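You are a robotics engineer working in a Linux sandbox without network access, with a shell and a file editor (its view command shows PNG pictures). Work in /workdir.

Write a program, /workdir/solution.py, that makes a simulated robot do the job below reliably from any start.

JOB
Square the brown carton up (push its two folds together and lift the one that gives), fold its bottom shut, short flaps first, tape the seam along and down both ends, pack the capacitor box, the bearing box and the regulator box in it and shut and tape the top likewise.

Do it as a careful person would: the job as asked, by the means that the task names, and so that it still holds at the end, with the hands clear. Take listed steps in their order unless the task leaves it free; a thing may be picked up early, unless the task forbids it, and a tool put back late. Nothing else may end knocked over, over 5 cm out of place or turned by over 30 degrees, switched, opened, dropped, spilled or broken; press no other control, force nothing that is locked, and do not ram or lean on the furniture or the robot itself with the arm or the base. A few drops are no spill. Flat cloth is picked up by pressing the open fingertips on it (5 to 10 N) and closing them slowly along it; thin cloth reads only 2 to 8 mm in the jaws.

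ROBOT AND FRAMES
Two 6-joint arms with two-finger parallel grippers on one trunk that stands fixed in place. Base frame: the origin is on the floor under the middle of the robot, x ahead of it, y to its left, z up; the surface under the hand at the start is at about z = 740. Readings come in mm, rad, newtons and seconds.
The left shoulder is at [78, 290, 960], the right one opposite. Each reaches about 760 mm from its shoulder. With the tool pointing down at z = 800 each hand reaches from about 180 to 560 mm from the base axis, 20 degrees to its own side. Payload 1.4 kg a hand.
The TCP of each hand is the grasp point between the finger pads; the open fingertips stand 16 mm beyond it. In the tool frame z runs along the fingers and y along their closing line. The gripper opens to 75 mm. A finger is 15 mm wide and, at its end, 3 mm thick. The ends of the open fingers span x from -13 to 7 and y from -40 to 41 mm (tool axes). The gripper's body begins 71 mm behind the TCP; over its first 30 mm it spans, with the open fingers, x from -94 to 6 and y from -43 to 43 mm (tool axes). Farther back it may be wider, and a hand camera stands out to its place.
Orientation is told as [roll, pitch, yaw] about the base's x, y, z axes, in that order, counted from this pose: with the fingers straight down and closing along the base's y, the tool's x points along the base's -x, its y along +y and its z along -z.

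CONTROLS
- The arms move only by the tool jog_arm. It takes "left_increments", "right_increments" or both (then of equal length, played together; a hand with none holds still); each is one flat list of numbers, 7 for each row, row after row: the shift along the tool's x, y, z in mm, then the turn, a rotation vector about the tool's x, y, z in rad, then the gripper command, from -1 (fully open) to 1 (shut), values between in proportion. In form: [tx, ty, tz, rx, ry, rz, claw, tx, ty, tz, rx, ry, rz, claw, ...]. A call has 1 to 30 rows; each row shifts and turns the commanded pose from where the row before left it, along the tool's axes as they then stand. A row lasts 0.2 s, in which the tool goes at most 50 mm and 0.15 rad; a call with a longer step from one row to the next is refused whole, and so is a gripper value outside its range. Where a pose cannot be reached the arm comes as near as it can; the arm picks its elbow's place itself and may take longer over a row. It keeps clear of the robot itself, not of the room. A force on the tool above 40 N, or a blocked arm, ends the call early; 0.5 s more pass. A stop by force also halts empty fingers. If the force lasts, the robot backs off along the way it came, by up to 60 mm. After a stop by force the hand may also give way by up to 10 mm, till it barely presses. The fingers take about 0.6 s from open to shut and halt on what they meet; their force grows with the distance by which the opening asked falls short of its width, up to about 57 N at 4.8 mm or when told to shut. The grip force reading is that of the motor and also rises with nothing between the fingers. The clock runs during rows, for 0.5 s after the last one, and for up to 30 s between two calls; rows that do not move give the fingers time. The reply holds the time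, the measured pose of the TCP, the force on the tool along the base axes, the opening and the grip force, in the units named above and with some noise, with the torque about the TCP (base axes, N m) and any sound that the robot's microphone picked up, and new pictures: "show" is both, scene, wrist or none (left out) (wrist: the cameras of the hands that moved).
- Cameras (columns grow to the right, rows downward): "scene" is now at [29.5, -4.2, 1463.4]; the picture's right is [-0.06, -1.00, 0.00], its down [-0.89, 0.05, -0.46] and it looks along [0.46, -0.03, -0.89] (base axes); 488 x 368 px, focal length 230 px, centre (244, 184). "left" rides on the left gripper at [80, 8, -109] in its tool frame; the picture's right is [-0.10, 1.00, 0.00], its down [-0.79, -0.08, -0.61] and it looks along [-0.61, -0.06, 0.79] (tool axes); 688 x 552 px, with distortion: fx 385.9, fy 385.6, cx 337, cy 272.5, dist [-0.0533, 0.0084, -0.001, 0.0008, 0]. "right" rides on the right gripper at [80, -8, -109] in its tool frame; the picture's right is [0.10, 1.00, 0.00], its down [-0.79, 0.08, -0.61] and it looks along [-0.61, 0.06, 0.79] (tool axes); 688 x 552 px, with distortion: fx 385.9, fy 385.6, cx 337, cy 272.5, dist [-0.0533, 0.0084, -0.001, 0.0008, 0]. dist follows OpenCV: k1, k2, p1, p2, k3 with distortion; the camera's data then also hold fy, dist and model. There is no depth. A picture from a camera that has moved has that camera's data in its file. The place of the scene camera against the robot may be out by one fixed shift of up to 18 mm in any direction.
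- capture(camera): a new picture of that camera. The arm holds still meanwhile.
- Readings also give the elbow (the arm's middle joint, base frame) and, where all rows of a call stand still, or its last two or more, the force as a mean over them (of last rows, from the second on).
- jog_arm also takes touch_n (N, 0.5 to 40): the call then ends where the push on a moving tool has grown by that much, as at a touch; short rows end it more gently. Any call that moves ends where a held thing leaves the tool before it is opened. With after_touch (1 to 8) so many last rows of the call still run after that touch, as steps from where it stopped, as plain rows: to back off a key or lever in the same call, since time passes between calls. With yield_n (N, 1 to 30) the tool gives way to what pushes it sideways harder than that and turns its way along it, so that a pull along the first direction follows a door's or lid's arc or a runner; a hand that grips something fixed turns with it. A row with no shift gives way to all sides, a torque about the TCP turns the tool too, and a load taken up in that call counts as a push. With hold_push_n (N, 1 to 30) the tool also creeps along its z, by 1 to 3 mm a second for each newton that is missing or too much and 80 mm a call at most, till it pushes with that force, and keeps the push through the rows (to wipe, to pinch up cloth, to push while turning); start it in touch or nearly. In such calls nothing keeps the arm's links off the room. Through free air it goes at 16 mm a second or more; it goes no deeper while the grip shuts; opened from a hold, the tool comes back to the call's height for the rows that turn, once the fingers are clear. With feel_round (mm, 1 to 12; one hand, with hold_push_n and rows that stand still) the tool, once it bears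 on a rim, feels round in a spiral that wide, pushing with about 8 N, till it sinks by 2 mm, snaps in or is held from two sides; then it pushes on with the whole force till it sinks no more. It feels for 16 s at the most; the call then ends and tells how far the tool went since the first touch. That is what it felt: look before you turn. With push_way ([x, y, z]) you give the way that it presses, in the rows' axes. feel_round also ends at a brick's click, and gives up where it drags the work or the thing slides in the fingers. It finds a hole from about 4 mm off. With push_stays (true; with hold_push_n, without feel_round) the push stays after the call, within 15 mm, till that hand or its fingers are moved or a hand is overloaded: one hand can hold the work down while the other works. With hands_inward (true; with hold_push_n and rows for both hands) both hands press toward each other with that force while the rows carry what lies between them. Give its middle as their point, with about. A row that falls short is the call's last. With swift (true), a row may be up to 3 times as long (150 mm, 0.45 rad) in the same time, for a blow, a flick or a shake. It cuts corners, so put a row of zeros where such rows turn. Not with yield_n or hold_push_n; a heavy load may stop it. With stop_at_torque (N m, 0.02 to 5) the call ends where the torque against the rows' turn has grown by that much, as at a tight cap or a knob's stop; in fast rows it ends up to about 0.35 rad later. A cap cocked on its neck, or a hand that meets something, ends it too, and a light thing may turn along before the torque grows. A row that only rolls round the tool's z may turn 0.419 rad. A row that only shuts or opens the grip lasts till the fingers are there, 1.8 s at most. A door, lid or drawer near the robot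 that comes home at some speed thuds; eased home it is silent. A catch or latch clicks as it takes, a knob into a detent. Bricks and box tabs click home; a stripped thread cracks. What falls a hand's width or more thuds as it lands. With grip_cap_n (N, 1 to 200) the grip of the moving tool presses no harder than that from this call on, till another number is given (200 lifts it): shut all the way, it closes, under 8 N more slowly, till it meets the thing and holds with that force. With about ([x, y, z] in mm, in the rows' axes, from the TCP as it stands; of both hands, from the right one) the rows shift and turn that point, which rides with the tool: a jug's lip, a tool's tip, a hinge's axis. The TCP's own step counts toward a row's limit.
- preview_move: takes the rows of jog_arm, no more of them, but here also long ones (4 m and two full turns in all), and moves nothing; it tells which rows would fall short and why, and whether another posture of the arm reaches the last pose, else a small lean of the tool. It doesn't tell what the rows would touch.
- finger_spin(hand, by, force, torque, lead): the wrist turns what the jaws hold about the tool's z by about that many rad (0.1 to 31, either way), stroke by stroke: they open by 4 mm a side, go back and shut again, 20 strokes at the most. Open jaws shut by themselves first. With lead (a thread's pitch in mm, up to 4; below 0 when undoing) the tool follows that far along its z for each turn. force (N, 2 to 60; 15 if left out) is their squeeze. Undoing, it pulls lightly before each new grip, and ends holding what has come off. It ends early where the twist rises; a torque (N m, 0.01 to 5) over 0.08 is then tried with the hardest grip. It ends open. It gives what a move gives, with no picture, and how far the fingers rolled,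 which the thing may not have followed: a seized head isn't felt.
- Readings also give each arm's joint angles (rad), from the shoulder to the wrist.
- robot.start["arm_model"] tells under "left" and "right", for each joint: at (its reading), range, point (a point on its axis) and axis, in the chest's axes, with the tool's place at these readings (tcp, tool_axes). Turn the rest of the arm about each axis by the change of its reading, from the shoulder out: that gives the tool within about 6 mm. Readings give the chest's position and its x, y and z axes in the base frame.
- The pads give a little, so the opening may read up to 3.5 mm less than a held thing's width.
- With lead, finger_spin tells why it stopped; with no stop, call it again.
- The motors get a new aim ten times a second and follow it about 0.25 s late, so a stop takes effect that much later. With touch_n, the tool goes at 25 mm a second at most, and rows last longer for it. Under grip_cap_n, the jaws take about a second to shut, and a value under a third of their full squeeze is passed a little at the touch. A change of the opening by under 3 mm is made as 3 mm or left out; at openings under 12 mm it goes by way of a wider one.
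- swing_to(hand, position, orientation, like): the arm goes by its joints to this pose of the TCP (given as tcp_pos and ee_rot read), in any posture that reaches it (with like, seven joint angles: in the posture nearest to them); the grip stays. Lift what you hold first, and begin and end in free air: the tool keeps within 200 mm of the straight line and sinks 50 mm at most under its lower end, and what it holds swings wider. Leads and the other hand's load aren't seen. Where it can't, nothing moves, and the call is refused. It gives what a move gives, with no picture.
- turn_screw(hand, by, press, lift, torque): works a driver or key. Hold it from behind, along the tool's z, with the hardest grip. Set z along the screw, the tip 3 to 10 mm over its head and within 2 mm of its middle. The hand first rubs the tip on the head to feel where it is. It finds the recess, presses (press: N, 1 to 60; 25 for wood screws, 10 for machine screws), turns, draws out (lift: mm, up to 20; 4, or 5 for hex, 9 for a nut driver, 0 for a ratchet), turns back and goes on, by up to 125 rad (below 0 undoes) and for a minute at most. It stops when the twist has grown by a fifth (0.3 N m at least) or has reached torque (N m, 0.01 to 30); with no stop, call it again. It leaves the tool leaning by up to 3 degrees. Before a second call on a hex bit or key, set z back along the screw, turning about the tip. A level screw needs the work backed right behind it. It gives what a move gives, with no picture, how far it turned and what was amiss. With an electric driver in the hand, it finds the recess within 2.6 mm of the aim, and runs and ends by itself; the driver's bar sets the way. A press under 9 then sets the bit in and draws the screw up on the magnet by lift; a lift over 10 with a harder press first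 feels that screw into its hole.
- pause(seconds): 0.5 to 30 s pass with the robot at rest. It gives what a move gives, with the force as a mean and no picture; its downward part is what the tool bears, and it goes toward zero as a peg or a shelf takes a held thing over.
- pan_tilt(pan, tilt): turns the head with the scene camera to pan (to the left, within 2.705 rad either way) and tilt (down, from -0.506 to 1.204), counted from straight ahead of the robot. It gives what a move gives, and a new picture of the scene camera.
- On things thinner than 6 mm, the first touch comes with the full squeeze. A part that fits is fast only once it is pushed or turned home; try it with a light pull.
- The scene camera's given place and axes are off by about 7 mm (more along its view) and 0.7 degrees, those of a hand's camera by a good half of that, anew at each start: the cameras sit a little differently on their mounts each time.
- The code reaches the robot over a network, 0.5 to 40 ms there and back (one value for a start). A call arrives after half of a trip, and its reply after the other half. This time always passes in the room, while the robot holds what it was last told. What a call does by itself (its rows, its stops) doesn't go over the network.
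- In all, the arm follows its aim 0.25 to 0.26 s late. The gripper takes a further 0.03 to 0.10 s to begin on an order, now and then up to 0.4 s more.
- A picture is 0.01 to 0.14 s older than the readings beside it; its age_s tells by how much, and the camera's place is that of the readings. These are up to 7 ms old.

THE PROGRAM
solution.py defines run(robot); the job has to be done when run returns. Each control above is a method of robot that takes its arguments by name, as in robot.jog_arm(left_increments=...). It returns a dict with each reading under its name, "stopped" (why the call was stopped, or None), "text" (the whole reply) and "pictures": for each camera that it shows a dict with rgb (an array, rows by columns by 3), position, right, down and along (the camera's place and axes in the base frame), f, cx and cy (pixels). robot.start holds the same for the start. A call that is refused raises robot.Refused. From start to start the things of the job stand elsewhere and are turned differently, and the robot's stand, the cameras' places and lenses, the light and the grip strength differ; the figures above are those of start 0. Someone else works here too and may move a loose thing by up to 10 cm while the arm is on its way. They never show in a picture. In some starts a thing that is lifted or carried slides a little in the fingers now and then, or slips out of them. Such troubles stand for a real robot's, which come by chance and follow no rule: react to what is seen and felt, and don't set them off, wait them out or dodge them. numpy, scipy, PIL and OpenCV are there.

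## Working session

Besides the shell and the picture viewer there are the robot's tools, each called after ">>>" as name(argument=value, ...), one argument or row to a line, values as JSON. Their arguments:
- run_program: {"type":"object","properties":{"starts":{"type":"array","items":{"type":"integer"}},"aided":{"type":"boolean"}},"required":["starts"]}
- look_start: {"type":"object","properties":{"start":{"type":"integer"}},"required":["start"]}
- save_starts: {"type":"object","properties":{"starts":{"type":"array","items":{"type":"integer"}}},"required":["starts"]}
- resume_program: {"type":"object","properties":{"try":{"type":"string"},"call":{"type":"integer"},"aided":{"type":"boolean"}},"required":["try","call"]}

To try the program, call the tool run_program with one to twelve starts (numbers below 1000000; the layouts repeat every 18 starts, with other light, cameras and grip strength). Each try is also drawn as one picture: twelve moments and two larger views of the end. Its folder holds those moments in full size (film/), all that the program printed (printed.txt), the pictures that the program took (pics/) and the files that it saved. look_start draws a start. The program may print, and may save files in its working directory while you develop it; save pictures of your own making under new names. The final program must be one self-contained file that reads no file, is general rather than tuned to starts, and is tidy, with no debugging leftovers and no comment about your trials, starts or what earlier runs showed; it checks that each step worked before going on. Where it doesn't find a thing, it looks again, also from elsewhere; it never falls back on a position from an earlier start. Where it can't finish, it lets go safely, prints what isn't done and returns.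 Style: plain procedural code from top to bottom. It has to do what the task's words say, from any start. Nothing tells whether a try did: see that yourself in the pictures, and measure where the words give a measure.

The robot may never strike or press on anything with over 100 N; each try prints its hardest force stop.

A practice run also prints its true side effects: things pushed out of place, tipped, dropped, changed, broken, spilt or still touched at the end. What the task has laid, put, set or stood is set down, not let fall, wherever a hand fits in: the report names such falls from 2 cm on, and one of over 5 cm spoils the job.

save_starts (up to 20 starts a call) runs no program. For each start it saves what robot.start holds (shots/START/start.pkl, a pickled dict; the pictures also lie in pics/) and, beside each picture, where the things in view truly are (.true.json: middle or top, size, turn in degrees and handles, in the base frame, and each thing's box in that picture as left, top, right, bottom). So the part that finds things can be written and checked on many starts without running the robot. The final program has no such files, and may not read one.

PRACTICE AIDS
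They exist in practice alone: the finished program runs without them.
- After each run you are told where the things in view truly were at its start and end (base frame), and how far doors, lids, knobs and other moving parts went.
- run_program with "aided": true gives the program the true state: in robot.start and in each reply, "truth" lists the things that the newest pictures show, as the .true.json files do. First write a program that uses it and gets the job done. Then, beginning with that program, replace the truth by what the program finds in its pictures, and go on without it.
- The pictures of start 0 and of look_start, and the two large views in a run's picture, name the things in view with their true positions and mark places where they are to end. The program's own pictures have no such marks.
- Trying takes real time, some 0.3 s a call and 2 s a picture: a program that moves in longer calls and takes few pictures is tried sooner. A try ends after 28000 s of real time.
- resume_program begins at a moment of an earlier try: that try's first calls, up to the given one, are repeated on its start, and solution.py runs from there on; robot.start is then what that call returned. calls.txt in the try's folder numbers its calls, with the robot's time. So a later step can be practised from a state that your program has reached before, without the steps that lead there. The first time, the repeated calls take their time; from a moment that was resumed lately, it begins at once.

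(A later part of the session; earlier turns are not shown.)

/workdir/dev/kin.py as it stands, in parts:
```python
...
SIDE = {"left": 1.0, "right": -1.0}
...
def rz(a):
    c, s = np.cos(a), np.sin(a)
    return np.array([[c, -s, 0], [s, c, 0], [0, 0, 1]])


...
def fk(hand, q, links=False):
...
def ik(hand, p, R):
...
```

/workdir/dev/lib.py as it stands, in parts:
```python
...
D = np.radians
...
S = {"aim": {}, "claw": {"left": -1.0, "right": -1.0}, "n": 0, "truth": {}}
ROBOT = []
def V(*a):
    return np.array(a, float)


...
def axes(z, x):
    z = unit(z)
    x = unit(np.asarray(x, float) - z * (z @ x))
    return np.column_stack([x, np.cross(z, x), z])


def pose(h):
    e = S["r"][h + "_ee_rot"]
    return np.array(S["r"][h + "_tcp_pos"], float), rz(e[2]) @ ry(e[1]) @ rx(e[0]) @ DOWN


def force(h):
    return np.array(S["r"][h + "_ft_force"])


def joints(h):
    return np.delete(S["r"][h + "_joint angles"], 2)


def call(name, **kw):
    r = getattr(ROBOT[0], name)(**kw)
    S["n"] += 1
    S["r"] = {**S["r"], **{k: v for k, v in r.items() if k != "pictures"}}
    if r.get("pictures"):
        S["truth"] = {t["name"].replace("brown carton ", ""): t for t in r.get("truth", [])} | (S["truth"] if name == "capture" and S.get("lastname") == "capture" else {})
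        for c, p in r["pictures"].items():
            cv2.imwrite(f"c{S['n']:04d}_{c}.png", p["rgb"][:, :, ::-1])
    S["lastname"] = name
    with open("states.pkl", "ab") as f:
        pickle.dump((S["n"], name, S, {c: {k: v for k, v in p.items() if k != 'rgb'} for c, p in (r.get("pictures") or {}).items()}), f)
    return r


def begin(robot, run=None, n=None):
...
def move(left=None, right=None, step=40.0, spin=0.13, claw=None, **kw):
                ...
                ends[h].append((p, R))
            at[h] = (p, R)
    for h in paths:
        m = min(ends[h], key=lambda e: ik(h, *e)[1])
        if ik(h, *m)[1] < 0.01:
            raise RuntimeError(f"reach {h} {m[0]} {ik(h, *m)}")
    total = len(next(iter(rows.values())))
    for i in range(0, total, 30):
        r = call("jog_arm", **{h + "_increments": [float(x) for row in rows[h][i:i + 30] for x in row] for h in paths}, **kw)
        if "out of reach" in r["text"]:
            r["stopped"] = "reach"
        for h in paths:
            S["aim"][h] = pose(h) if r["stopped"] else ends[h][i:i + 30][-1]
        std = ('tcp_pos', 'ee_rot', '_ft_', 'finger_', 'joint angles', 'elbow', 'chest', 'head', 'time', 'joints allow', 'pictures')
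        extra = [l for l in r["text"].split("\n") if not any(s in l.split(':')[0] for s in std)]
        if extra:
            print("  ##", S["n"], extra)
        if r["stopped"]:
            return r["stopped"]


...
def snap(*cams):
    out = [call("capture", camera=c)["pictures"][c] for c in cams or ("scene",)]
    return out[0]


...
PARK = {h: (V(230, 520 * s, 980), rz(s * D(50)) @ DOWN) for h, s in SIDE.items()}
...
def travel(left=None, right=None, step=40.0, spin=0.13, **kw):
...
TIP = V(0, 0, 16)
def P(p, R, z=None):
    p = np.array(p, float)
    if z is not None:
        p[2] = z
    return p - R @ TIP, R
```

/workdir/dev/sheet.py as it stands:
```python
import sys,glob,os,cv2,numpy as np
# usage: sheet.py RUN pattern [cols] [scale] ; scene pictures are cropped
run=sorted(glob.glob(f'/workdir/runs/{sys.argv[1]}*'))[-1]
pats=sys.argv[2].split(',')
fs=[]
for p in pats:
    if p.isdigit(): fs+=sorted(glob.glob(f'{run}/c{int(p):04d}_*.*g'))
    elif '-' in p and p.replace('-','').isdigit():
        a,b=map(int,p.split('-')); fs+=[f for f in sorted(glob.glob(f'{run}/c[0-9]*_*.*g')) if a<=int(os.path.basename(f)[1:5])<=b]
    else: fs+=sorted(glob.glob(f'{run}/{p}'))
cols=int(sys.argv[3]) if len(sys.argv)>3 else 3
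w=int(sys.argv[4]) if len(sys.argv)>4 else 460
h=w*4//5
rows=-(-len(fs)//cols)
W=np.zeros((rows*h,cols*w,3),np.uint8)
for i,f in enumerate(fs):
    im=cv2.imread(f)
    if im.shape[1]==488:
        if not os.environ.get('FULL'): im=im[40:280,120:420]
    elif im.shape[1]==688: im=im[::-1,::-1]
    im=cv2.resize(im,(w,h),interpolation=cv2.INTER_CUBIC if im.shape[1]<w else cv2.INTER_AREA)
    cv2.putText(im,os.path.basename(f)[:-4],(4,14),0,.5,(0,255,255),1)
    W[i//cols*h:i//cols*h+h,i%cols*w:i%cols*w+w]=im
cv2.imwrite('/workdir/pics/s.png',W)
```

```bash
cd /workdir/dev; cat ../runs/005*/printed.txt; python3 sheet.py 005 1-100 5 300
```

```text
4  l [292.9 112.  783. ] lag [ 2.9  -0.47  2.96] [ 0.2 -0.9  0.2] F [-1.2  0.6  1.3] gap 0.0
4  r [ 292.  -318.1  781.4] lag [ 2.   -3.1   2.54] [-0.6 -0.3 -0. ] F [-0.2 -0.5  1.1] gap 0.0
5 750 l [293.  112.1 767.9] lag [ 3.   -0.37  2.86] [ 0.3 -0.7  0.2] F [-0.5  0.1  0.7] gap 0.0
5 750 r [ 292.8 -318.7  766.4] lag [ 2.8  -3.7   2.54] [-0.6 -0.3 -0. ] F [-0.3 -0.7  1.2] gap 0.0
6 740 l [292.9 111.8 757.8] lag [ 2.9  -0.67  2.76] [ 0.2 -0.7  0.2] F [-0.2 -0.5  0.8] gap 0.0
6 740 r [ 291.6 -318.1  755.8] lag [ 1.6  -3.1   1.94] [-0.5 -0.2 -0. ] F [-0.8  0.3  1.5] gap 0.0
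7 735 l [291.9 111.5 754.4] lag [ 1.9  -0.97  4.36] [ 0.3 -0.6  0.1] F [-0.5  0.7  3.5] gap 0.0
7 735 r [ 291.7 -318.   753.4] lag [ 1.7  -3.    4.54] [-0.6 -0.2 -0. ] F [-0.8 -1.1  4.7] gap 0.0
8 730 l [291.7 111.4 753.9] lag [ 1.7  -1.07  8.86] [ 0.1 -0.4  0.2] F [-0.8  2.8  7.9] gap 0.0
8 730 r [ 292.6 -318.3  752.6] lag [ 2.6  -3.3   8.74] [-0.6 -0.3 -0. ] F [-2.  -1.   7.8] gap 0.0
9 725 l [291.4 111.1 753.5] lag [ 1.4  -1.37 13.46] [-0.7  0.2  0.4] F [-0.6  4.5 12.3] gap 0.0
9 725 r [ 293.  -318.5  752.1] lag [ 3.   -3.5  13.24] [-0.1  0.1 -0.3] F [-1.3 -2.8 11.6] gap 0.0
14 0 l [291.8 108.3 754.9] lag [ 1.8  17.83  1.86] [3.1 0.1 1. ] F [-1.3  7.9  6.9] gap 0.0
14 0 r [ 295.5 -302.1  753.4] lag [ 5.5  -9.1   1.54] [-1.4 -0.8 -0. ] F [ 1.1 -4.5  3.3] gap 0.0
15  t 15.9 rw=2 lw=2 bw=178 rbf=-0 ltf=0 lbf=0 btf=0 bbf=0 ftf=0 fbf=0 ([245.0, -25.0, 818.0], -90.0)
16 10 l [291.2  88.4 756.2] lag [1.2  2.93 3.16] [ 0.7 -0.7 -0.1] F [-1.7  1.5  2.5] gap 0.0
16 10 r [ 296.5 -292.1  753.1] lag [ 6.5  -9.1   1.24] [-1.4 -1.1 -0. ] F [-0.1 -4.   4.7] gap 0.0
17  t 17.0 rw=2 lw=2 bw=178 ltf=0 lbf=0 rbf=-0 btf=0 ftf=0 bbf=0 fbf=0 ([245.0, -25.0, 818.0], -90.0)
18 20 l [290.8  87.7 755.5] lag [0.8  7.23 2.46] [ 0.8 -0.2  0.3] F [-2.   4.8  4.5] gap 0.0
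18 20 r [ 297.9 -285.2  753.2] lag [  7.9  -12.2    1.34] [-2.  -1.2 -0. ] F [ 1.8 -6.5  4.7] gap 0.0
19  t 17.9 lw=2 rw=2 ltf=0 bw=178 lbf=0 rbf=-0 btf=0 fbf=0 bbf=0 ([245.0, -19.0, 819.0], -90.0)
20 30 l [291.1  86.8 755.4] lag [ 1.1  11.33  2.36] [ 1.8 -0.1  0.3] F [-2.3  4.4  5.3] gap 0.0
20 30 r [ 298.5 -284.1  753.1] lag [  8.5  -21.1    1.24] [-4.  -1.4 -0. ] F [  0.4 -10.3   8.4] gap 0.0
21  t 18.9 lw=2 rw=2 ltf=0 bw=178 lbf=0 rbf=-0 btf=0 fbf=0 bbf=0 ([245.0, -19.0, 819.0], -90.0)
22 10 l [291.   86.9 755.4] lag [ 1.   11.43  2.36] [ 1.8 -0.1  0.3] F [-0.2  5.3  6.2] gap 0.0
22 10 r [ 300.1 -283.1  765. ] lag [ 10.1  -21.92  -9.69] [-5.2 -2.3  0.9] F [ 0.3 -7.8 -1.9] gap 0.0
23  t 20.0 lw=2 rw=2 ltf=0 bw=178 lbf=0 rbf=-0 btf=0 fbf=0 bbf=0 ([246.0, -17.0, 822.0], -89.0)
24 20 l [291.1  86.9 755.4] lag [ 1.1  11.43  2.36] [ 1.8 -0.1  0.3] F [-1.   5.4  5.7] gap 0.0
24 20 r [ 299.2 -281.6  783.8] lag [  9.2  -25.84 -11.1 ] [-6.2 -2.6  0.9] F [ 0.7 -8.4 -1.6] gap 0.0
25  t 21.2 lw=2 rw=2 ltf=0 bw=178 lbf=0 rbf=-0 btf=0 fbf=0 bbf=0 ([245.0, -13.0, 827.0], -89.0)
26 35 l [291.1  86.9 755.4] lag [ 1.1  11.43  2.36] [ 1.8 -0.1  0.3] F [-1.   6.   6.7] gap 0.0
26 35 r [ 302.6 -277.2  810.6] lag [ 12.6  -35.9  -12.09] [-8.8 -3.5  1.1] F [  2.3 -11.5   0.3] gap 0.0
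27  t 22.5 lw=2 rw=2 ltf=0 lbf=0 bw=178 rbf=-0 btf=0 fbf=0 bbf=0 ([246.0, -7.0, 834.0], -89.0)
28 50 l [290.8  87.5 755.6] lag [ 0.8  12.03  2.56] [ 2.  -0.1  0.2] F [-0.3  7.   8.1] gap 0.0
28 50 r [ 306.8 -271.1  830.6] lag [ 16.8  -50.97 -15.18] [-12.9  -4.7   0.8] F [  1.  -16.9   0.6] gap 0.0
29  t 23.9 lw=2 rw=2 ltf=0 lbf=0 bw=178 rbf=-0 btf=0 fbf=0 bbf=0 ([247.0, -2.0, 839.0], -88.0)
30 65 l [290.9  88.8 755.2] lag [ 0.9  13.33  2.16] [ 2.4 -0.1  0.1] F [0.7 7.2 8.4] gap 0.0
30 65 r [ 307.9 -265.3  844. ] lag [ 17.9  -71.59 -18.61] [-18.5  -5.1   0.4] F [ -0.2 -21.4   2.8] gap 0.0
31  t 25.2 lw=2 rw=2 ltf=0 lbf=0 bw=178 rbf=-0 btf=0 fbf=0 bbf=0 ([247.0, 2.0, 842.0], -88.0)
32 80 l [291.1  93.2 755.3] lag [ 1.1  17.73  2.26] [ 3.4 -0.2 -0.2] F [1.1 8.8 9.9] gap 0.0
32 80 r [ 306.  -256.7  849.9] lag [ 16.   -92.86 -22.13] [-24.4  -5.    0. ] F [  1.1 -25.7   5.9] gap 0.0
33  t 26.5 lw=2 rw=2 ltf=0 bw=178 lbf=0 rbf=-0 btf=0 fbf=-0 bbf=0 ([246.0, 9.0, 844.0], -89.0)
34 90 l [291.6  98.7 755. ] lag [ 1.6  23.23  1.96] [ 4.8 -0.4 -0.3] F [ 2.1 10.2 11.9] gap 0.0
34 90 r [ 302.2 -249.8  850.3] lag [  12.2  -106.8   -23.56] [-28.   -4.6   0.1] F [  1.  -29.8   6.1] gap 0.0
35  t 27.7 lw=2 rw=2 ltf=0 bw=178 lbf=0 rbf=-0 btf=0 fbf=-0 bbf=0 ([246.0, 16.0, 844.0], -89.0)
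  ## 36 ['stops so far: 1', 'stopped in row 3 (right hand): the arm was blocked (hand on something outside); the commanded pose is now the measured one']
36 100 l [291.3 108.  755.6] lag [ 1.3  32.53  2.56] [ 7.  -0.4 -0.7] F [1.7 2.9 6. ] gap 0.0
36 100 r [ 295.7 -261.4  850. ] lag [0. 0. 0.] [0. 0. 0.] F [ 1.2 -0.4  0.6] gap 0.0
37  t 28.8 lw=2 ltf=0 lbf=0 rw=2 fbf=0 bw=178 rbf=0 btf=0 bbf=0 ([244.0, 2.0, 818.0], -90.0)
  ## 40 ['stops so far: 1']
41  t 31.5 lw=2 ltf=0 lbf=0 ftf=0 fbf=0 bw=178 rw=2 btf=0 rbf=0 bbf=0 ([244.0, 2.0, 818.0], -90.0)
43  t 42.0 lw=2 ltf=0 lbf=0 ftf=0 fbf=0 bw=178 rw=2 btf=0 rbf=0 bbf=0 ([244.0, 2.0, 818.0], -90.0)
```

View /workdir/pics/s.png

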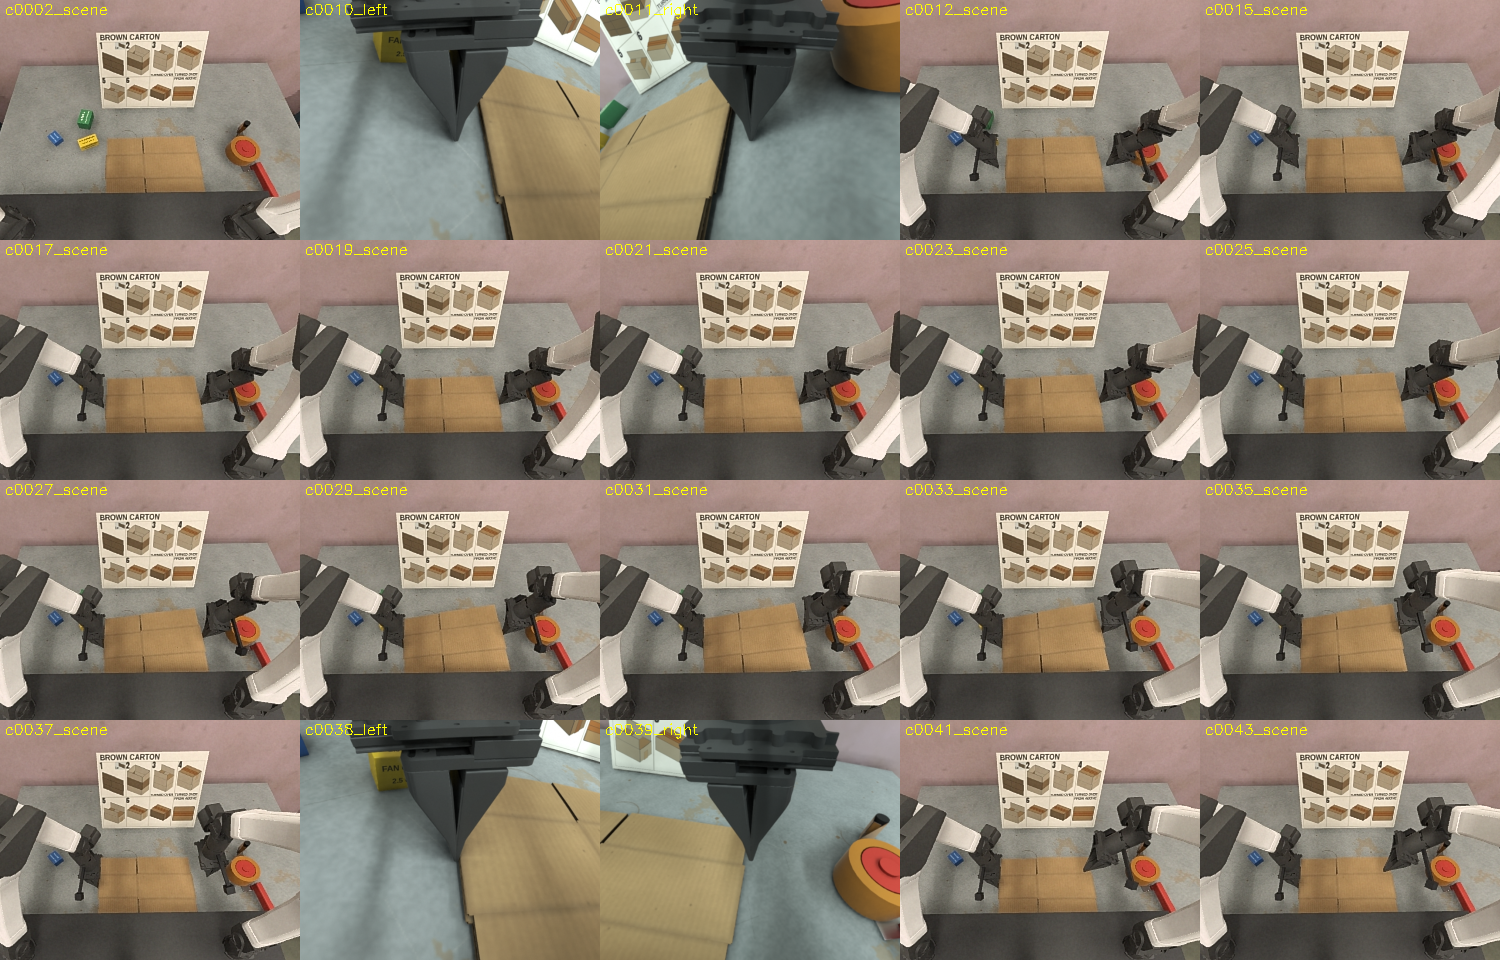

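```bash
cd /workdir/dev; cat >> kin.py <<'E'


def jacobian(hand, q):
    p, R = fk(hand, q)
    J = np.zeros((6, 6))
    for i in range(6):
        p2, R2 = fk(hand, q + 1e-5 * np.eye(6)[i])
        W = R2 @ R.T
        J[:, i] = np.r_[(p2 - p) / 1000, W[2, 1], W[0, 2], W[1, 0]] / 1e-5
    return J
E
cat > util.py <<'E'
import glob,pickle
exec(open('/workdir/dev/kin.py').read()+open('/workdir/dev/lib.py').read())
def rundir(n): return sorted(glob.glob(f'/workdir/runs/{int(n):03d}_*'))[-1]
def states(n):
    out=[]
    with open(rundir(n)+'/states.pkl','rb') as f:
        while True:
            try: out.append(pickle.load(f))
            except EOFError: return out
E
python3 - <<'E'
from util import *
A=[];B=[]
for n,name,s,_ in states(5):
    if name!='jog_arm' or n>35: continue
    S.update(s)
    for h in SIDE:
        q=joints(h); qc=ik(h,*s['aim'][h])[0]
        tau=jacobian(h,q).T@np.r_[force(h),s['r'][h+'_ft_torque']]
        A.append(q-qc);B.append(tau)
        if n in(9,20,30,34): print(n,h,((q-qc)*1000).round(),tau)
A=np.array(A);B=np.array(B)
for i in range(6): print(i,np.polyfit(A[:,i],B[:,i],1),np.corrcoef(A[:,i],B[:,i])[0,1],np.ptp(A[:,i]))
E
```

```text
9 left [ -5. -26.  -4.  25. -13.   5.] [-0.95 -2.77 -0.62  0.63 -0.3   0.03]
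9 right [ -9. -20. -20.  42.   3.  -4.] [-0.6  -2.33 -0.55  1.03 -0.2   0.08]
20 left [ -5. -13.  -4.  31.  28.  -4.] [-0.46 -0.65  1.01  0.97  0.05 -0.18]
20 right [  0. -25. -10.  -7.  62.   9.] [-2.4  -2.3  -1.76 -0.08  0.99 -0.31]
30 left [-18. -18.   3.  41.  32. -24.] [-1.73 -1.93 -0.12  0.56  0.39 -0.3 ]
30 right [ 21. -58. -28.  -7. 323.   2.] [-5.19 -0.69 -0.48  0.06  3.51 -1.03]
34 left [-27. -25.  -1.  74.  69. -45.] [-2.57 -2.76 -0.44  0.75  0.75 -0.52]
34 right [-25.  -8.  -6.  43. 492. -75.] [-7.04 -1.16  0.08  0.89  5.1  -1.54]
0 [-0.33 -1.34] -0.0773974155230459 3.028203952360839
1 [ 3.63 -0.92] 0.27801435821503023 0.3135755203849449
2 [-0.69 -0.18] -0.10016445905728145 0.5952951486310283
3 [1.02 0.32] 0.2811078330880228 0.7613471161757644
4 [6.34 0.38] 0.7839502746671657 0.9741186142917526
5 [-0.09 -0.23] -0.040920220727370206 1.3015434517300752
```

```bash
cd /workdir/dev; python3 - <<'E'
s=open('lib.py').read()
s=s.replace('''def call(name, **kw):
    r = getattr(ROBOT[0], name)(**kw)
    S["n"] += 1
''','''def call(name, ends=None, **kw):
    r = getattr(ROBOT[0], name)(**kw)
    S["n"] += 1
    if "out of reach" in r["text"]:
        r["stopped"] = "reach"
''')
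s=s.replace('''    S["lastname"] = name
''','''    S["lastname"] = name
    for h in ends or ():
        S["aim"][h] = pose(h) if r["stopped"] else ends[h]
''')
s=s.replace('''for h in paths}, **kw)
        if "out of reach" in r["text"]:
            r["stopped"] = "reach"
        for h in paths:
            S["aim"][h] = pose(h) if r["stopped"] else ends[h][i:i + 30][-1]
''','''for h in paths}, ends={h: ends[h][i:i + 30][-1] for h in paths}, **kw)
''')
s=s.replace("'joints allow', 'pictures')","'joints allow', 'pictures', 'stops so far')")
s+='''

LOG = open("log.txt", "a", buffering=1) if "/runs/" in os.getcwd() else None
_print = print
def print(*a):
    _print(*a, file=LOG)
'''
open('lib.py','w').write(s)
E
python3 - <<'E'
from util import *
A=[];B=[]
for n,name,s,_ in states(5):
    if name!='capture' or n>35: continue
    S.update(s)
    for h in SIDE:
        q=joints(h); qc=ik(h,*s['aim'][h])[0]
        tau=jacobian(h,q).T@np.r_[force(h),s['r'][h+'_ft_torque']]
        A.append(q-qc);B.append(tau)
        if n in(10,21,35): print(n,h,((q-qc)*1000).round(),tau)
A=np.array(A);B=np.array(B)
for i in range(6): print(i,np.polyfit(A[:,i],B[:,i],1),np.corrcoef(A[:,i],B[:,i])[0,1],np.ptp(A[:,i]))
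E
```

```text
10 left [ -5. -44.  -5.  44. -13.   5.] [-0.95 -2.77 -0.62  0.63 -0.3   0.03]
10 right [ -9. -38. -20.  59.   3.  -4.] [-0.6  -2.33 -0.55  1.03 -0.2   0.08]
21 left [-18. -18.   6.  30.  25. -18.] [-0.46 -0.65  1.01  0.97  0.05 -0.18]
21 right [-35. -17. -25.  20.  66. -31.] [-2.4  -2.3  -1.76 -0.08  0.99 -0.31]
35 left [-27. -25.  -1.  74.  69. -45.] [-2.57 -2.76 -0.44  0.75  0.75 -0.52]
35 right [ -97.  -11.    4.   76.  483. -157.] [-7.04 -1.16  0.08  0.89  5.1  -1.54]
0 [68.66 -0.07] 0.9813307723256647 0.09867965430453149
1 [50.22 -0.48] 0.8146256804643246 0.05572320303965983
2 [66.33  0.09] 0.8327631907186187 0.034833002211119846
3 [14.02  0.11] 0.8247731156019263 0.12247990333734837
4 [10.91 -0.01] 0.9916189589193516 0.4959698415916618
5 [ 9.78 -0.  ] 0.9900416700613681 0.1621493023050116
```

```bash
cd /workdir/dev; cat >> lib.py <<'E'

STIFF = V(80, 80, 80, 10, 10, 10)


def loaded(h, pR, F, at=TIP, M=(0, 0, 0)):
    p, R = pR
    q = ik(h, p, R)[0]
    return fk(h, q + jacobian(h, q).T @ np.r_[F, np.cross(R @ at, F) / 1000 + M] / STIFF)


def tip(h):
    p, R = pose(h)
    return p + R @ TIP
E
cat > e3.py <<'E'
def run(robot):
    begin(robot)
    travel(PARK['left'], PARK['right'])
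    for tl,tr in ((45,0),(0,0),(45,45),(0,45)):
        snap(); T=S['truth']
        u=rz(D(T['inside']['yaw']))@X; v=np.cross(Z,u); c=V(*T['inside']['top'])+45*v
        L=c-110*u; H=c+110*u; Rf=c+260*u
        RL=axes(-Z*np.cos(D(tl))+u*np.sin(D(tl)),-v)
        RR=axes(-Z*np.cos(D(tr))-u*np.sin(D(tr)),-v)
        travel(P(L-22*u,RL,850),P(Rf+22*u,RR,850),claw=1)
        move(P(L-22*u,RL,738),P(Rf+22*u,RR,738),step=20)
        print('---',tl,tr)
        for F,z in ((3,738),(10,738),(20,738),(28,738),(28,750),(20,770)):
            st=move(loaded('left',P(L-4*u,RL,738),F*u),loaded('right',P(Rf+4*u,RR,z),-F*u),step=8,spin=.04)
            snap(); print(F,z,tip('left'),tip('right'),force('left'),force('right'),S['truth'].get('left wall',{}).get('now'),S['truth']['inside']['top'])
            if st or S['truth'].get('left wall',{}).get('now',0)>5: break
        snap('left','right')
        if S['truth'].get('left wall',{}).get('now',0)>5: break
        move(P(L-4*u,RL,738),P(Rf+4*u,RR,738),step=20)
        move([P(L-40*u,RL,745),P(L-40*u,RL,850)],[P(Rf+40*u,RR,745),P(Rf+40*u,RR,850)],step=20)
E
./mk e3.py
```

```text
(no output)
```

>>> run_program(
  starts=[17],
  aided=true,
)

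```text
start 17: the program ran to its end; ended at 57 s after 67 calls; force stops 0; side effects: none; picture: runs/006_start17/film.png
truly, at the start (base frame, mm): brown carton middle [290.0, -25.0, 742.0], turned -90.0 degrees; capacitor box middle [392.0, 158.0, 758.0], turned -68.0 degrees; brown carton inside top [245.0, -25.0, 818.0], turned -90.0 degrees; bearing box middle [414.0, 297.0, 754.0], turned 44.0 degrees; regulator box middle [501.0, 176.0, 762.0], turned 169.0 degrees; brown carton left wall middle [290.0, 10.0, 748.0], turned to 2.0 degrees (shut 90.0, open 0.0); brown carton front bottom flap middle [201.0, -25.0, 742.0], turned to 0.0 degrees (shut 90.0, open 0.0); brown carton left bottom flap middle [205.0, 10.0, 748.0], turned to 0.0 degrees (shut 90.0, open 0.0); brown carton back wall middle [290.0, -175.0, 751.0], turned to 178.0 degrees (shut 90.0, open 0.0); brown carton back bottom flap middle [201.0, -175.0, 751.0], turned to 0.0 degrees (shut 90.0, open 0.0); brown carton left top flap middle [375.0, 10.0, 748.0], turned to 0.0 degrees (shut 90.0, open 0.0); brown carton front top flap middle [379.0, -25.0, 742.0], turned to 0.0 degrees (shut 90.0, open 0.0); brown carton back top flap middle [379.0, -175.0, 751.0], turned to 0.0 degrees (shut 90.0, open 0.0); carton leaflet middle [669.0, -100.0, 873.0], turned -90.0 degrees; red tape gun middle [304.0, -466.0, 769.0], turned 10.0 degrees
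truly, at the end (base frame, mm): brown carton middle [332.0, 100.0, 742.0], turned -106.0 degrees; capacitor box middle [443.0, 237.0, 758.0], turned -23.0 degrees; brown carton inside top [289.0, 112.0, 819.0], turned -106.0 degrees; bearing box middle [414.0, 297.0, 754.0], turned 44.0 degrees; regulator box middle [506.0, 186.0, 762.0], turned 159.0 degrees; brown carton left wall middle [341.0, 133.0, 748.0], turned to 2.0 degrees (shut 90.0, open 0.0); brown carton right wall middle [280.0, -78.0, 744.0], turned to 2.0 degrees (shut 90.0, open 0.0); brown carton left bottom flap middle [260.0, 157.0, 748.0], turned to 0.2 degrees (shut 90.0, open 0.0); brown carton left top flap middle [423.0, 110.0, 748.0], turned to 0.2 degrees (shut 90.0, open 0.0); brown carton right top flap middle [362.0, -102.0, 744.0], turned to 0.1 degrees (shut 90.0, open 0.0); brown carton back wall middle [290.0, -44.0, 751.0], turned to 178.0 degrees (shut 90.0, open 0.0); brown carton front bottom flap middle [246.0, 124.0, 742.0], turned to 0.1 degrees (shut 90.0, open 0.0); brown carton front top flap middle [417.0, 75.0, 742.0], turned to 0.2 degrees (shut 90.0, open 0.0); brown carton back top flap middle [375.0, -69.0, 751.0], turned to -0.4 degrees (shut 90.0, open 0.0); brown carton back bottom flap middle [205.0, -20.0, 751.0], turned to 0.5 degrees (shut 90.0, open 0.0); red tape gun middle [304.0, -466.0, 769.0], turned 10.0 degrees
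truly, parts that move: brown carton left wall turns from 90 (shut) to 0 (open) degrees: 2 at the start, 2 to 2 on the way, 2 at the end; brown carton front bottom flap turns from 90 (shut) to 0 (open) degrees: 0 at the start, 0 to 0.4 on the way, 0.1 at the end; brown carton left bottom flap turns from 90 (shut) to 0 (open) degrees: 0 at the start, 0 to 0.2 on the way, 0.2 at the end; brown carton back wall turns from 90 (shut) to 0 (open) degrees: 178 at the start, 178 to 178 on the way, 178 at the end; brown carton back bottom flap turns from 90 (shut) to 0 (open) degrees: 0 at the start, 0 to 0.6 on the way, 0.5 at the end; brown carton left top flap turns from 90 (shut) to 0 (open) degrees: 0 at the start, 0 to 0.3 on the way, 0.2 at the end; brown carton front top flap turns from 90 (shut) to 0 (open) degrees: 0 at the start, 0 to 0.2 on the way, 0.2 at the end; brown carton back top flap turns from 90 (shut) to 0 (open) degrees: 0 at the start, -0.4 to 0.1 on the way, -0.4 at the end
```

```bash
cd /workdir/dev; cat ../runs/006*/log.txt
```

```text
--- 45 0
3 738 [298.19  82.18 748.42] [ 292.38 -280.89  739.81] [-1.9  1.7  4.7] [-0.6 -0.6  1.1] 2.0 [246.0, -18.0, 818.0]
10 738 [293.9   67.   757.82] [ 291.55 -252.49  741.61] [-0.6 -0.1  1.5] [ 0.6 -1.  -0.3] 2.0 [254.0, 10.0, 819.0]
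20 738 [292.76  47.06 777.61] [ 289.45 -210.76  751.19] [-0.1  0.5 -1.2] [ 0.4 -0.2  1.3] 2.0 [259.0, 50.0, 818.0]
28 738 [290.41  32.1  794.44] [ 286.55 -178.48  763.99] [ 0.2  0.2 -2.3] [-0.7  0.2  0.4] 2.0 [259.0, 50.0, 818.0]
28 750 [290.31  32.2  794.34] [ 284.12 -178.6   772.78] [ 0.3 -0.1 -1. ] [ 0.1 -0.7 -1.2] 2.0 [259.0, 50.0, 818.0]
20 770 [294.42  42.86 781.75] [ 285.46 -205.97  781.4 ] [-0.1 -1.2  1.2] [ 1.   1.3 -1.4] 2.0 [259.0, 50.0, 818.0]
--- 0 0
3 738 [315.28 158.05 740.71] [ 287.52 -207.58  739.71] [-1.6  2.5  2.1] [-1.3 -3.4  3.1] 2.0 [259.0, 58.0, 819.0]
10 738 [316.55 156.08 741.12] [ 288.18 -205.88  740.11] [1.3 8.1 0. ] [-1.  -9.4  0.6] 2.0 [259.0, 58.0, 819.0]
20 738 [317.86 153.96 741.03] [ 289.22 -203.41  740.12] [ 0.4 20.3  0.3] [ -2.5 -19.9   1.1] 2.0 [259.0, 58.0, 818.0]
28 738 [319.36 151.54 741.14] [ 289.77 -201.6   740.12] [-1.6 27.6  1.7] [ -2.  -27.5   1.4] 2.0 [259.0, 58.0, 818.0]
28 750 [319.46 151.64 741.14] [ 290.04 -201.31  746.62] [-1.3 25.7  1. ] [ -1.8 -25.7  -1.3] 2.0 [259.0, 59.0, 820.0]
20 770 [318.66 153.69 740.92] [ 290.5  -202.4   768.12] [ 0.4 17.4  2.2] [ -1.2 -18.7   0.6] 2.0 [260.0, 63.0, 826.0]
--- 45 45
3 738 [314.2  165.26 742.15] [ 282.31 -205.48  739.41] [2.4 1.9 0.7] [ 0.4 -1.9 -1.7] 2.0 [267.0, 57.0, 818.0]
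10 738 [305.7  145.54 755.56] [ 280.33 -189.14  751.97] [-0.4 -0.5  1.3] [-0.2 -0.5 -0.6] 2.0 [284.0, 77.0, 822.0]
20 738 [298.25 124.13 776.15] [ 275.65 -168.43  773.69] [-0.1  0.4 -0.4] [-0.1 -0.5 -1. ] 2.0 [290.0, 100.0, 828.0]
28 738 [291.09 108.14 793.76] [ 274.2  -154.62  789.5 ] [ 0.7  0.9 -0.3] [ 0.8 -1.5 -1.2] 2.0 [288.0, 113.0, 834.0]
28 750 [290.99 108.14 793.76] [ 273.28 -152.72  800.99] [ 0.6 -0.1  0.2] [ 0.6 -1.7 -2.3] 2.0 [289.0, 112.0, 819.0]
20 770 [295.25 121.02 779.09] [ 274.99 -162.87  808.53] [-1.7 -1.4  0.3] [-0.3  1.  -2.6] 2.0 [289.0, 112.0, 819.0]
  ## 61 ["right hand out of reach, approached as far as the arm can: row 4 (row 4: the arm would meet the robot's body; short by 13.0 mm and 0.0 rad)"]
--- 0 45
  ## 62 ["right hand out of reach, approached as far as the arm can: row 1 (row 1: the arm would meet the robot's body; short by 7.0 mm and 0.0 rad)"]
3 738 [368.95 222.8  773.5 ] [ 256.1  -172.11  788.93] [0.5 0.8 1. ] [-0.3 -0.8  1.6] 2.0 [289.0, 112.0, 819.0]
  ## 66 ["right hand out of reach, approached as far as the arm can: row 1 (row 1: the arm would meet the robot's body; short by 18.0 mm and 0.0 rad)"]
  ## 67 ["right hand out of reach, approached as far as the arm can: row 1 (row 1: the arm would meet the robot's body; short by 16.0 mm and 0.0 rad)"]
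```

```bash
cd /workdir/dev; cat > e3.py <<'E'
def run(robot):
    begin(robot)
    travel(PARK['left'], PARK['right'])
    for tl,tr,zr in ((20,0,738),(25,-15,738),(20,0,746),(20,-15,748)):
        snap(); T=S['truth']
        u=rz(D(T['inside']['yaw']))@X; v=np.cross(Z,u); c=V(*T['inside']['top'])+45*v
        L=c-110*u; H=c+110*u; Rf=c+260*u
        RL=axes(-Z*np.cos(D(tl))+u*np.sin(D(tl)),-v)
        RR=axes(-Z*np.cos(D(tr))-u*np.sin(D(tr)),-v)
        travel(P(L-22*u,RL,850),P(Rf+22*u,RR,850),claw=1)
        move(P(L-22*u,RL,738),P(Rf+22*u,RR,zr-2),step=20)
        print('---',tl,tr)
        for F,z in ((3,0),(8,0),(15,0),(25,0),(25,10),(15,30)):
            st=move(loaded('left',P(L-6*u,RL,738),F*u),loaded('right',P(Rf+6*u,RR,z+zr),-F*u),step=8,spin=.04)
            snap(); print(F,z,tip('left'),tip('right'),force('left'),force('right'),S['truth'].get('left wall',{}).get('now'),S['truth']['inside']['top'])
            if st or S['truth'].get('left wall',{}).get('now',0)>5 or (F>5 and force('right')@u<2): break
        snap('left','right')
        if S['truth'].get('left wall',{}).get('now',0)>5: break
        move(P(L-4*u,RL,738),P(Rf+4*u,RR,738),step=20)
        move([P(L-40*u,RL,745),P(L-40*u,RL,850)],[P(Rf+40*u,RR,745),P(Rf+40*u,RR,850)],step=20)
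    quiet()
E
cat >> lib.py <<'E'


def quiet():
    call("pan_tilt", pan=2.5, tilt=-0.4)
E
./mk e3.py
```

```text
(no output)
```

>>> run_program(
  starts=[17],
  aided=true,
)

```text
start 17: the program ran to its end; ended at 55 s after 58 calls; force stops 0; side effects: none; picture: runs/007_start17/film.png
truly, at the start (base frame, mm): brown carton middle [290.0, -25.0, 742.0], turned -90.0 degrees; capacitor box middle [392.0, 158.0, 758.0], turned -68.0 degrees; brown carton inside top [245.0, -25.0, 818.0], turned -90.0 degrees; bearing box middle [414.0, 297.0, 754.0], turned 44.0 degrees; regulator box middle [501.0, 176.0, 762.0], turned 169.0 degrees; brown carton left wall middle [290.0, 10.0, 748.0], turned to 2.0 degrees (shut 90.0, open 0.0); brown carton front bottom flap middle [201.0, -25.0, 742.0], turned to 0.0 degrees (shut 90.0, open 0.0); brown carton left bottom flap middle [205.0, 10.0, 748.0], turned to 0.0 degrees (shut 90.0, open 0.0); brown carton back wall middle [290.0, -175.0, 751.0], turned to 178.0 degrees (shut 90.0, open 0.0); brown carton back bottom flap middle [201.0, -175.0, 751.0], turned to 0.0 degrees (shut 90.0, open 0.0); brown carton left top flap middle [375.0, 10.0, 748.0], turned to 0.0 degrees (shut 90.0, open 0.0); brown carton front top flap middle [379.0, -25.0, 742.0], turned to 0.0 degrees (shut 90.0, open 0.0); brown carton back top flap middle [379.0, -175.0, 751.0], turned to 0.0 degrees (shut 90.0, open 0.0); carton leaflet middle [669.0, -100.0, 873.0], turned -90.0 degrees; red tape gun middle [304.0, -466.0, 769.0], turned 10.0 degrees
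truly, at the end (base frame, mm): brown carton middle [289.0, 191.0, 742.0], turned -87.0 degrees; capacitor box middle [358.0, 343.0, 758.0], turned -53.0 degrees; regulator box middle [501.0, 176.0, 762.0], turned 169.0 degrees; brown carton left wall middle [287.0, 226.0, 748.0], turned to 2.0 degrees (shut 90.0, open 0.0); brown carton left top flap middle [372.0, 231.0, 748.0], turned to 0.1 degrees (shut 90.0, open 0.0); brown carton left bottom flap middle [202.0, 221.0, 748.0], turned to 0.0 degrees (shut 90.0, open 0.0); brown carton front top flap middle [377.0, 196.0, 742.0], turned to 0.1 degrees (shut 90.0, open 0.0); brown carton right wall middle [300.0, 6.0, 744.0], turned to 2.0 degrees (shut 90.0, open 0.0); brown carton front bottom flap middle [200.0, 186.0, 742.0], turned to 0.0 degrees (shut 90.0, open 0.0); brown carton right bottom flap middle [215.0, 1.0, 744.0], turned to -0.0 degrees (shut 90.0, open 0.0); brown carton right top flap middle [384.0, 11.0, 744.0], turned to -0.0 degrees (shut 90.0, open 0.0); brown carton back wall middle [297.0, 41.0, 751.0], turned to 178.0 degrees (shut 90.0, open 0.0); brown carton back bottom flap middle [209.0, 36.0, 751.0], turned to 0.1 degrees (shut 90.0, open 0.0); brown carton back top flap middle [386.0, 46.0, 751.0], turned to 0.1 degrees (shut 90.0, open 0.0); red tape gun middle [304.0, -466.0, 769.0], turned 10.0 degrees; carton leaflet middle [669.0, -100.0, 873.0], turned -90.0 degrees
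truly, parts that move: brown carton left wall turns from 90 (shut) to 0 (open) degrees: 2 at the start, 2 to 2 on the way, 2 at the end; brown carton front bottom flap turns from 90 (shut) to 0 (open) degrees: 0 at the start, 0 to 0 on the way, 0 at the end; brown carton left bottom flap turns from 90 (shut) to 0 (open) degrees: 0 at the start, 0 to 0 on the way, 0 at the end; brown carton back wall turns from 90 (shut) to 0 (open) degrees: 178 at the start, 178 to 178 on the way, 178 at the end; brown carton back bottom flap turns from 90 (shut) to 0 (open) degrees: 0 at the start, 0 to 0.1 on the way, 0.1 at the end; brown carton left top flap turns from 90 (shut) to 0 (open) degrees: 0 at the start, 0 to 0.1 on the way, 0.1 at the end; brown carton front top flap turns from 90 (shut) to 0 (open) degrees: 0 at the start, 0 to 0.1 on the way, 0.1 at the end; brown carton back top flap turns from 90 (shut) to 0 (open) degrees: 0 at the start, 0 to 0.1 on the way, 0.1 at the end
```

```bash
cd /workdir/dev; cat ../runs/007*/log.txt
```

```text
--- 20 0
3 0 [295.39  80.97 744.62] [ 292.54 -284.01  739.41] [-2.6  2.8  1.5] [-0.2 -1.   0.6] 2.0 [246.0, -21.0, 818.0]
8 0 [296.31  79.83 744.04] [ 292.76 -282.33  739.51] [-1.2  4.9  1.3] [ 0.8 -6.   0.6] 2.0 [246.0, -21.0, 818.0]
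15 0 [297.93  78.15 744.58] [ 292.84 -280.75  739.52] [-1.  13.   0.9] [ -0.4 -12.5   1.6] 2.0 [246.0, -21.0, 818.0]
25 0 [300.57  75.72 745.54] [ 292.81 -278.49  739.33] [ 0.4 21.3 -0.6] [ -0.6 -22.3   0.6] 2.0 [246.0, -20.0, 819.0]
25 10 [300.67  75.92 745.44] [ 289.86 -278.27  745.43] [ 0.9 21.4  0.2] [  0.4 -21.2  -2.6] 2.0 [245.0, -19.0, 820.0]
15 30 [299.69  77.62 745.19] [ 286.19 -280.32  765.92] [-1.9 12.2  0.4] [  1.7 -11.6  -1.5] 2.0 [246.0, -15.0, 827.0]
--- 25 -15
3 0 [294.08  86.51 744.71] [ 292.76 -286.67  740.75] [-0.9  0.8  0.9] [-1.3 -2.7  2.9] 2.0 [245.0, -20.0, 819.0]
8 0 [298.95  66.07 755.03] [ 293.24 -281.62  740.46] [ 1.5  0.7 -1.2] [ 0.6 -5.3  4.5] 2.0 [245.0, -16.0, 819.0]
15 0 [305.01  39.31 771.07] [ 293.47 -263.76  740.02] [-1.9  0.8  0.1] [ 0.  -8.3  6.6] 2.0 [245.0, 0.0, 819.0]
25 0 [309.05   4.86 799.97] [ 313.35 -181.16  742.2 ] [ 1.4  0.2 -1.4] [ 1.6 -1.  -0.6] 2.0 [253.0, 78.0, 818.0]
--- 20 0
3 0 [296.94 222.94 742.75] [ 299.01 -146.61  747.11] [-1.1  2.8  0.6] [-2.6 -4.2  1.1] 2.0 [251.0, 114.0, 818.0]
8 0 [294.95 203.58 748.62] [ 302.95 -124.96  748.7 ] [-0.6  0.3  0.2] [-1.  -1.3  0.3] 2.0 [253.0, 135.0, 819.0]
--- 20 -15
3 0 [296.63 258.84 742.01] [ 298.49 -114.65  747.92] [0.9 2.7 2.4] [-2.3 -5.8  0.2] 2.0 [251.0, 149.0, 819.0]
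8 0 [295.44 237.91 748.41] [303.95 -87.58 745.87] [0.6 0.6 2.6] [-1.5 -1.2 -0.1] 2.0 [249.0, 173.0, 820.0]
```

```bash
cd /workdir/runs/007*; ls c*_left* c*_right*; python3 -c "
import cv2,glob,numpy as np
f=sorted(glob.glob('c*_left*'))[:1]+sorted(glob.glob('c*_right*'))[:1]+['../005_start17/c0010_left.png','../005_start17/c0011_right.png']
ims=[cv2.resize(cv2.imread(x)[::-1,::-1][230:480,260:500],None,fx=2,fy=2,interpolation=cv2.INTER_CUBIC) for x in f]
im=np.vstack([np.hstack(ims[:2]),np.hstack(ims[2:])])
cv2.imwrite('/workdir/pics/s.png',(255*(im/255)**.6).astype('uint8'))"
```

```text
c0017_left.png
c0018_right.png
c0032_left.png
c0033_right.png
c0043_left.png
c0044_right.png
c0054_left.png
c0055_right.png
```

View /workdir/pics/s.png

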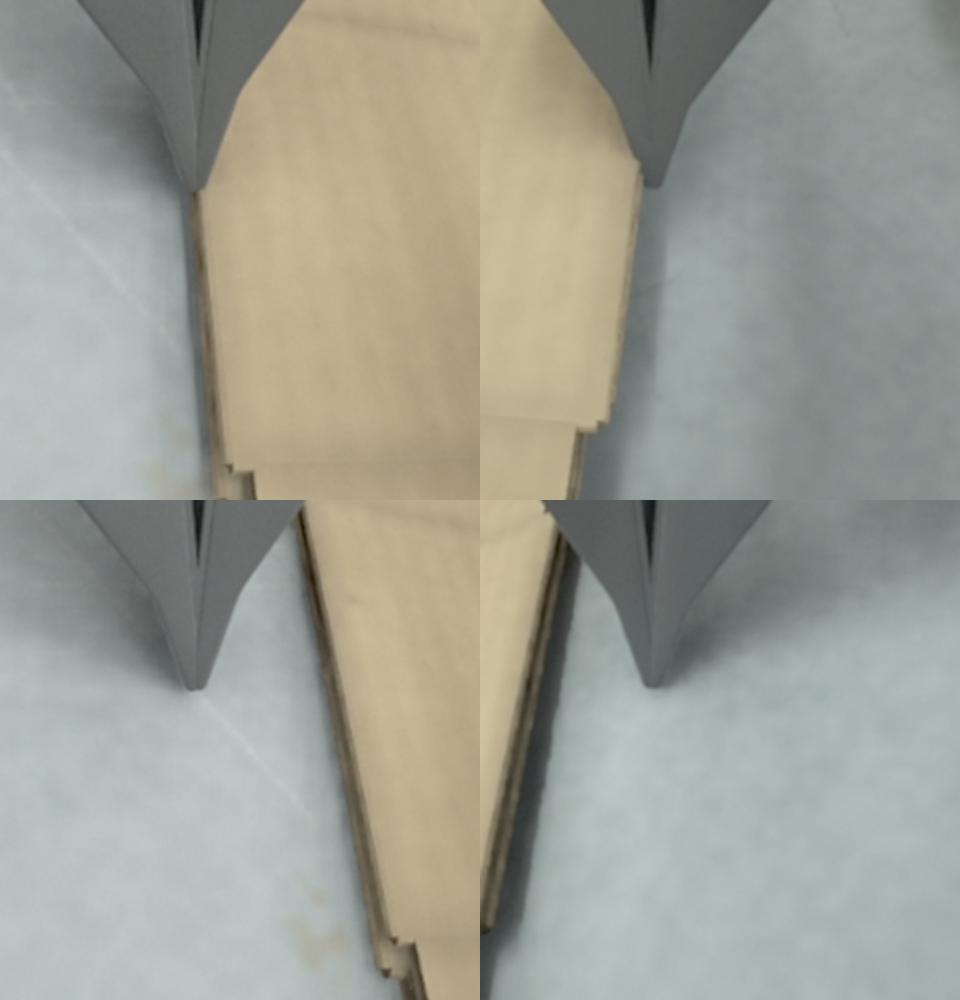

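```bash
cd /workdir/dev; cat >> lib.py <<'E'


def wall():
    T = S["truth"]
    for k in ("left wall", "right wall"):
        if k in T:
            return T[k]["now"]
    return 180 - T.get("back wall", {"now": 180})["now"]
E
cat > e3.py <<'E'
def run(robot):
    begin(robot)
    travel(PARK['left'], PARK['right'])
    for tl,tr,zr in ((25,30,746),(25,30,743),(25,10,740),(25,0,740),(25,30,748)):
        snap(); T=S['truth']
        u=rz(D(T['inside']['yaw']))@X; v=np.cross(Z,u); c=V(*T['inside']['top'])+45*v
        L=c-110*u; H=c+110*u; Rf=c+260*u
        RL=axes(-Z*np.cos(D(tl))+u*np.sin(D(tl)),-v)
        RR=axes(-Z*np.cos(D(tr))-u*np.sin(D(tr)),-v)
        travel(P(L-12*u,RL,800),P(Rf+22*u,RR,800),claw=1)
        move(P(L-12*u,RL,734),P(Rf+22*u,RR,zr-2),step=20)
        move(P(L+3*u,RL,734),P(Rf-10*u,RR,zr-2),step=10)
        a,b=tip('left'),tip('right')
        print('---',tl,tr,zr,a,b)
        for F,z in ((5,0),(12,0),(20,0),(30,0),(30,8)):
            st=move(loaded('left',P(a,RL),F*u-4*Z),loaded('right',P(b+z*Z,RR),-F*u),step=8,spin=.04)
            if F>=20 or st: snap(); print(F,z,tip('left'),tip('right'),force('left'),force('right'),wall(),S['truth']['inside']['top'])
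            if st or wall()>5 or (F>5 and force('right')@u<2): break
        snap('left','right')
        if wall()>5: break
        move(P(L-4*u,RL,738),P(Rf+4*u,RR,738),step=20)
        move([P(L-40*u,RL,745),P(L-40*u,RL,800)],[P(Rf+40*u,RR,745),P(Rf+40*u,RR,800)],step=20)
E
./mk e3.py
```

```text
(no output)
```

>>> run_program(
  starts=[17],
  aided=true,
)

```text
start 17: the program ran to its end; ended at 75 s after 81 calls; force stops 0; side effects: none; picture: runs/008_start17/film.png
truly, at the start (base frame, mm): brown carton middle [290.0, -25.0, 742.0], turned -90.0 degrees; capacitor box middle [392.0, 158.0, 758.0], turned -68.0 degrees; brown carton inside top [245.0, -25.0, 818.0], turned -90.0 degrees; bearing box middle [414.0, 297.0, 754.0], turned 44.0 degrees; regulator box middle [501.0, 176.0, 762.0], turned 169.0 degrees; brown carton left wall middle [290.0, 10.0, 748.0], turned to 2.0 degrees (shut 90.0, open 0.0); brown carton front bottom flap middle [201.0, -25.0, 742.0], turned to 0.0 degrees (shut 90.0, open 0.0); brown carton left bottom flap middle [205.0, 10.0, 748.0], turned to 0.0 degrees (shut 90.0, open 0.0); brown carton back wall middle [290.0, -175.0, 751.0], turned to 178.0 degrees (shut 90.0, open 0.0); brown carton back bottom flap middle [201.0, -175.0, 751.0], turned to 0.0 degrees (shut 90.0, open 0.0); brown carton left top flap middle [375.0, 10.0, 748.0], turned to 0.0 degrees (shut 90.0, open 0.0); brown carton front top flap middle [379.0, -25.0, 742.0], turned to 0.0 degrees (shut 90.0, open 0.0); brown carton back top flap middle [379.0, -175.0, 751.0], turned to 0.0 degrees (shut 90.0, open 0.0); carton leaflet middle [669.0, -100.0, 873.0], turned -90.0 degrees; red tape gun middle [304.0, -466.0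, 769.0], turned 10.0 degrees
truly, at the end (base frame, mm): brown carton middle [303.0, 16.0, 742.0], turned -93.0 degrees; capacitor box middle [393.0, 164.0, 758.0], turned -67.0 degrees; brown carton inside top [258.0, 18.0, 818.0], turned -93.0 degrees; bearing box middle [414.0, 297.0, 754.0], turned 44.0 degrees; regulator box middle [501.0, 176.0, 762.0], turned 169.0 degrees; brown carton left wall middle [305.0, 51.0, 748.0], turned to 2.0 degrees (shut 90.0, open 0.0); brown carton right wall middle [292.0, -169.0, 744.0], turned to 2.0 degrees (shut 90.0, open 0.0); brown carton left bottom flap middle [220.0, 56.0, 748.0], turned to 0.0 degrees (shut 90.0, open 0.0); brown carton left top flap middle [389.0, 46.0, 748.0], turned to 0.0 degrees (shut 90.0, open 0.0); brown carton right top flap middle [377.0, -174.0, 744.0], turned to -0.0 degrees (shut 90.0, open 0.0); brown carton right bottom flap middle [207.0, -164.0, 744.0], turned to -0.0 degrees (shut 90.0, open 0.0); red tape gun middle [304.0, -466.0, 769.0], turned 10.0 degrees; brown carton back wall middle [294.0, -134.0, 751.0], turned to 178.0 degrees (shut 90.0, open 0.0); brown carton front bottom flap middle [214.0, 21.0, 742.0], turned to 0.1 degrees (shut 90.0, open 0.0); brown carton front top flap middle [391.0, 11.0, 742.0], turned to 0.2 degrees (shut 90.0, open 0.0); brown carton back top flap middle [383.0, -139.0, 751.0], turned to 0.1 degrees (shut 90.0, open 0.0)
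truly, parts that move: brown carton left wall turns from 90 (shut) to 0 (open) degrees: 2 at the start, 2 to 4.6 on the way, 2 at the end; brown carton front bottom flap turns from 90 (shut) to 0 (open) degrees: 0 at the start, 0 to 0.1 on the way, 0.1 at the end; brown carton left bottom flap turns from 90 (shut) to 0 (open) degrees: 0 at the start, 0 to 0 on the way, 0 at the end; brown carton back wall turns from 90 (shut) to 0 (open) degrees: 178 at the start, 175.4 to 178 on the way, 178 at the end; brown carton back bottom flap turns from 90 (shut) to 0 (open) degrees: 0 at the start, 0 to 0.1 on the way, 0.1 at the end; brown carton left top flap turns from 90 (shut) to 0 (open) degrees: 0 at the start, 0 to 0 on the way, 0 at the end; brown carton front top flap turns from 90 (shut) to 0 (open) degrees: 0 at the start, 0 to 0.2 on the way, 0.2 at the end; brown carton back top flap turns from 90 (shut) to 0 (open) degrees: 0 at the start, 0 to 0.1 on the way, 0.1 at the end
```

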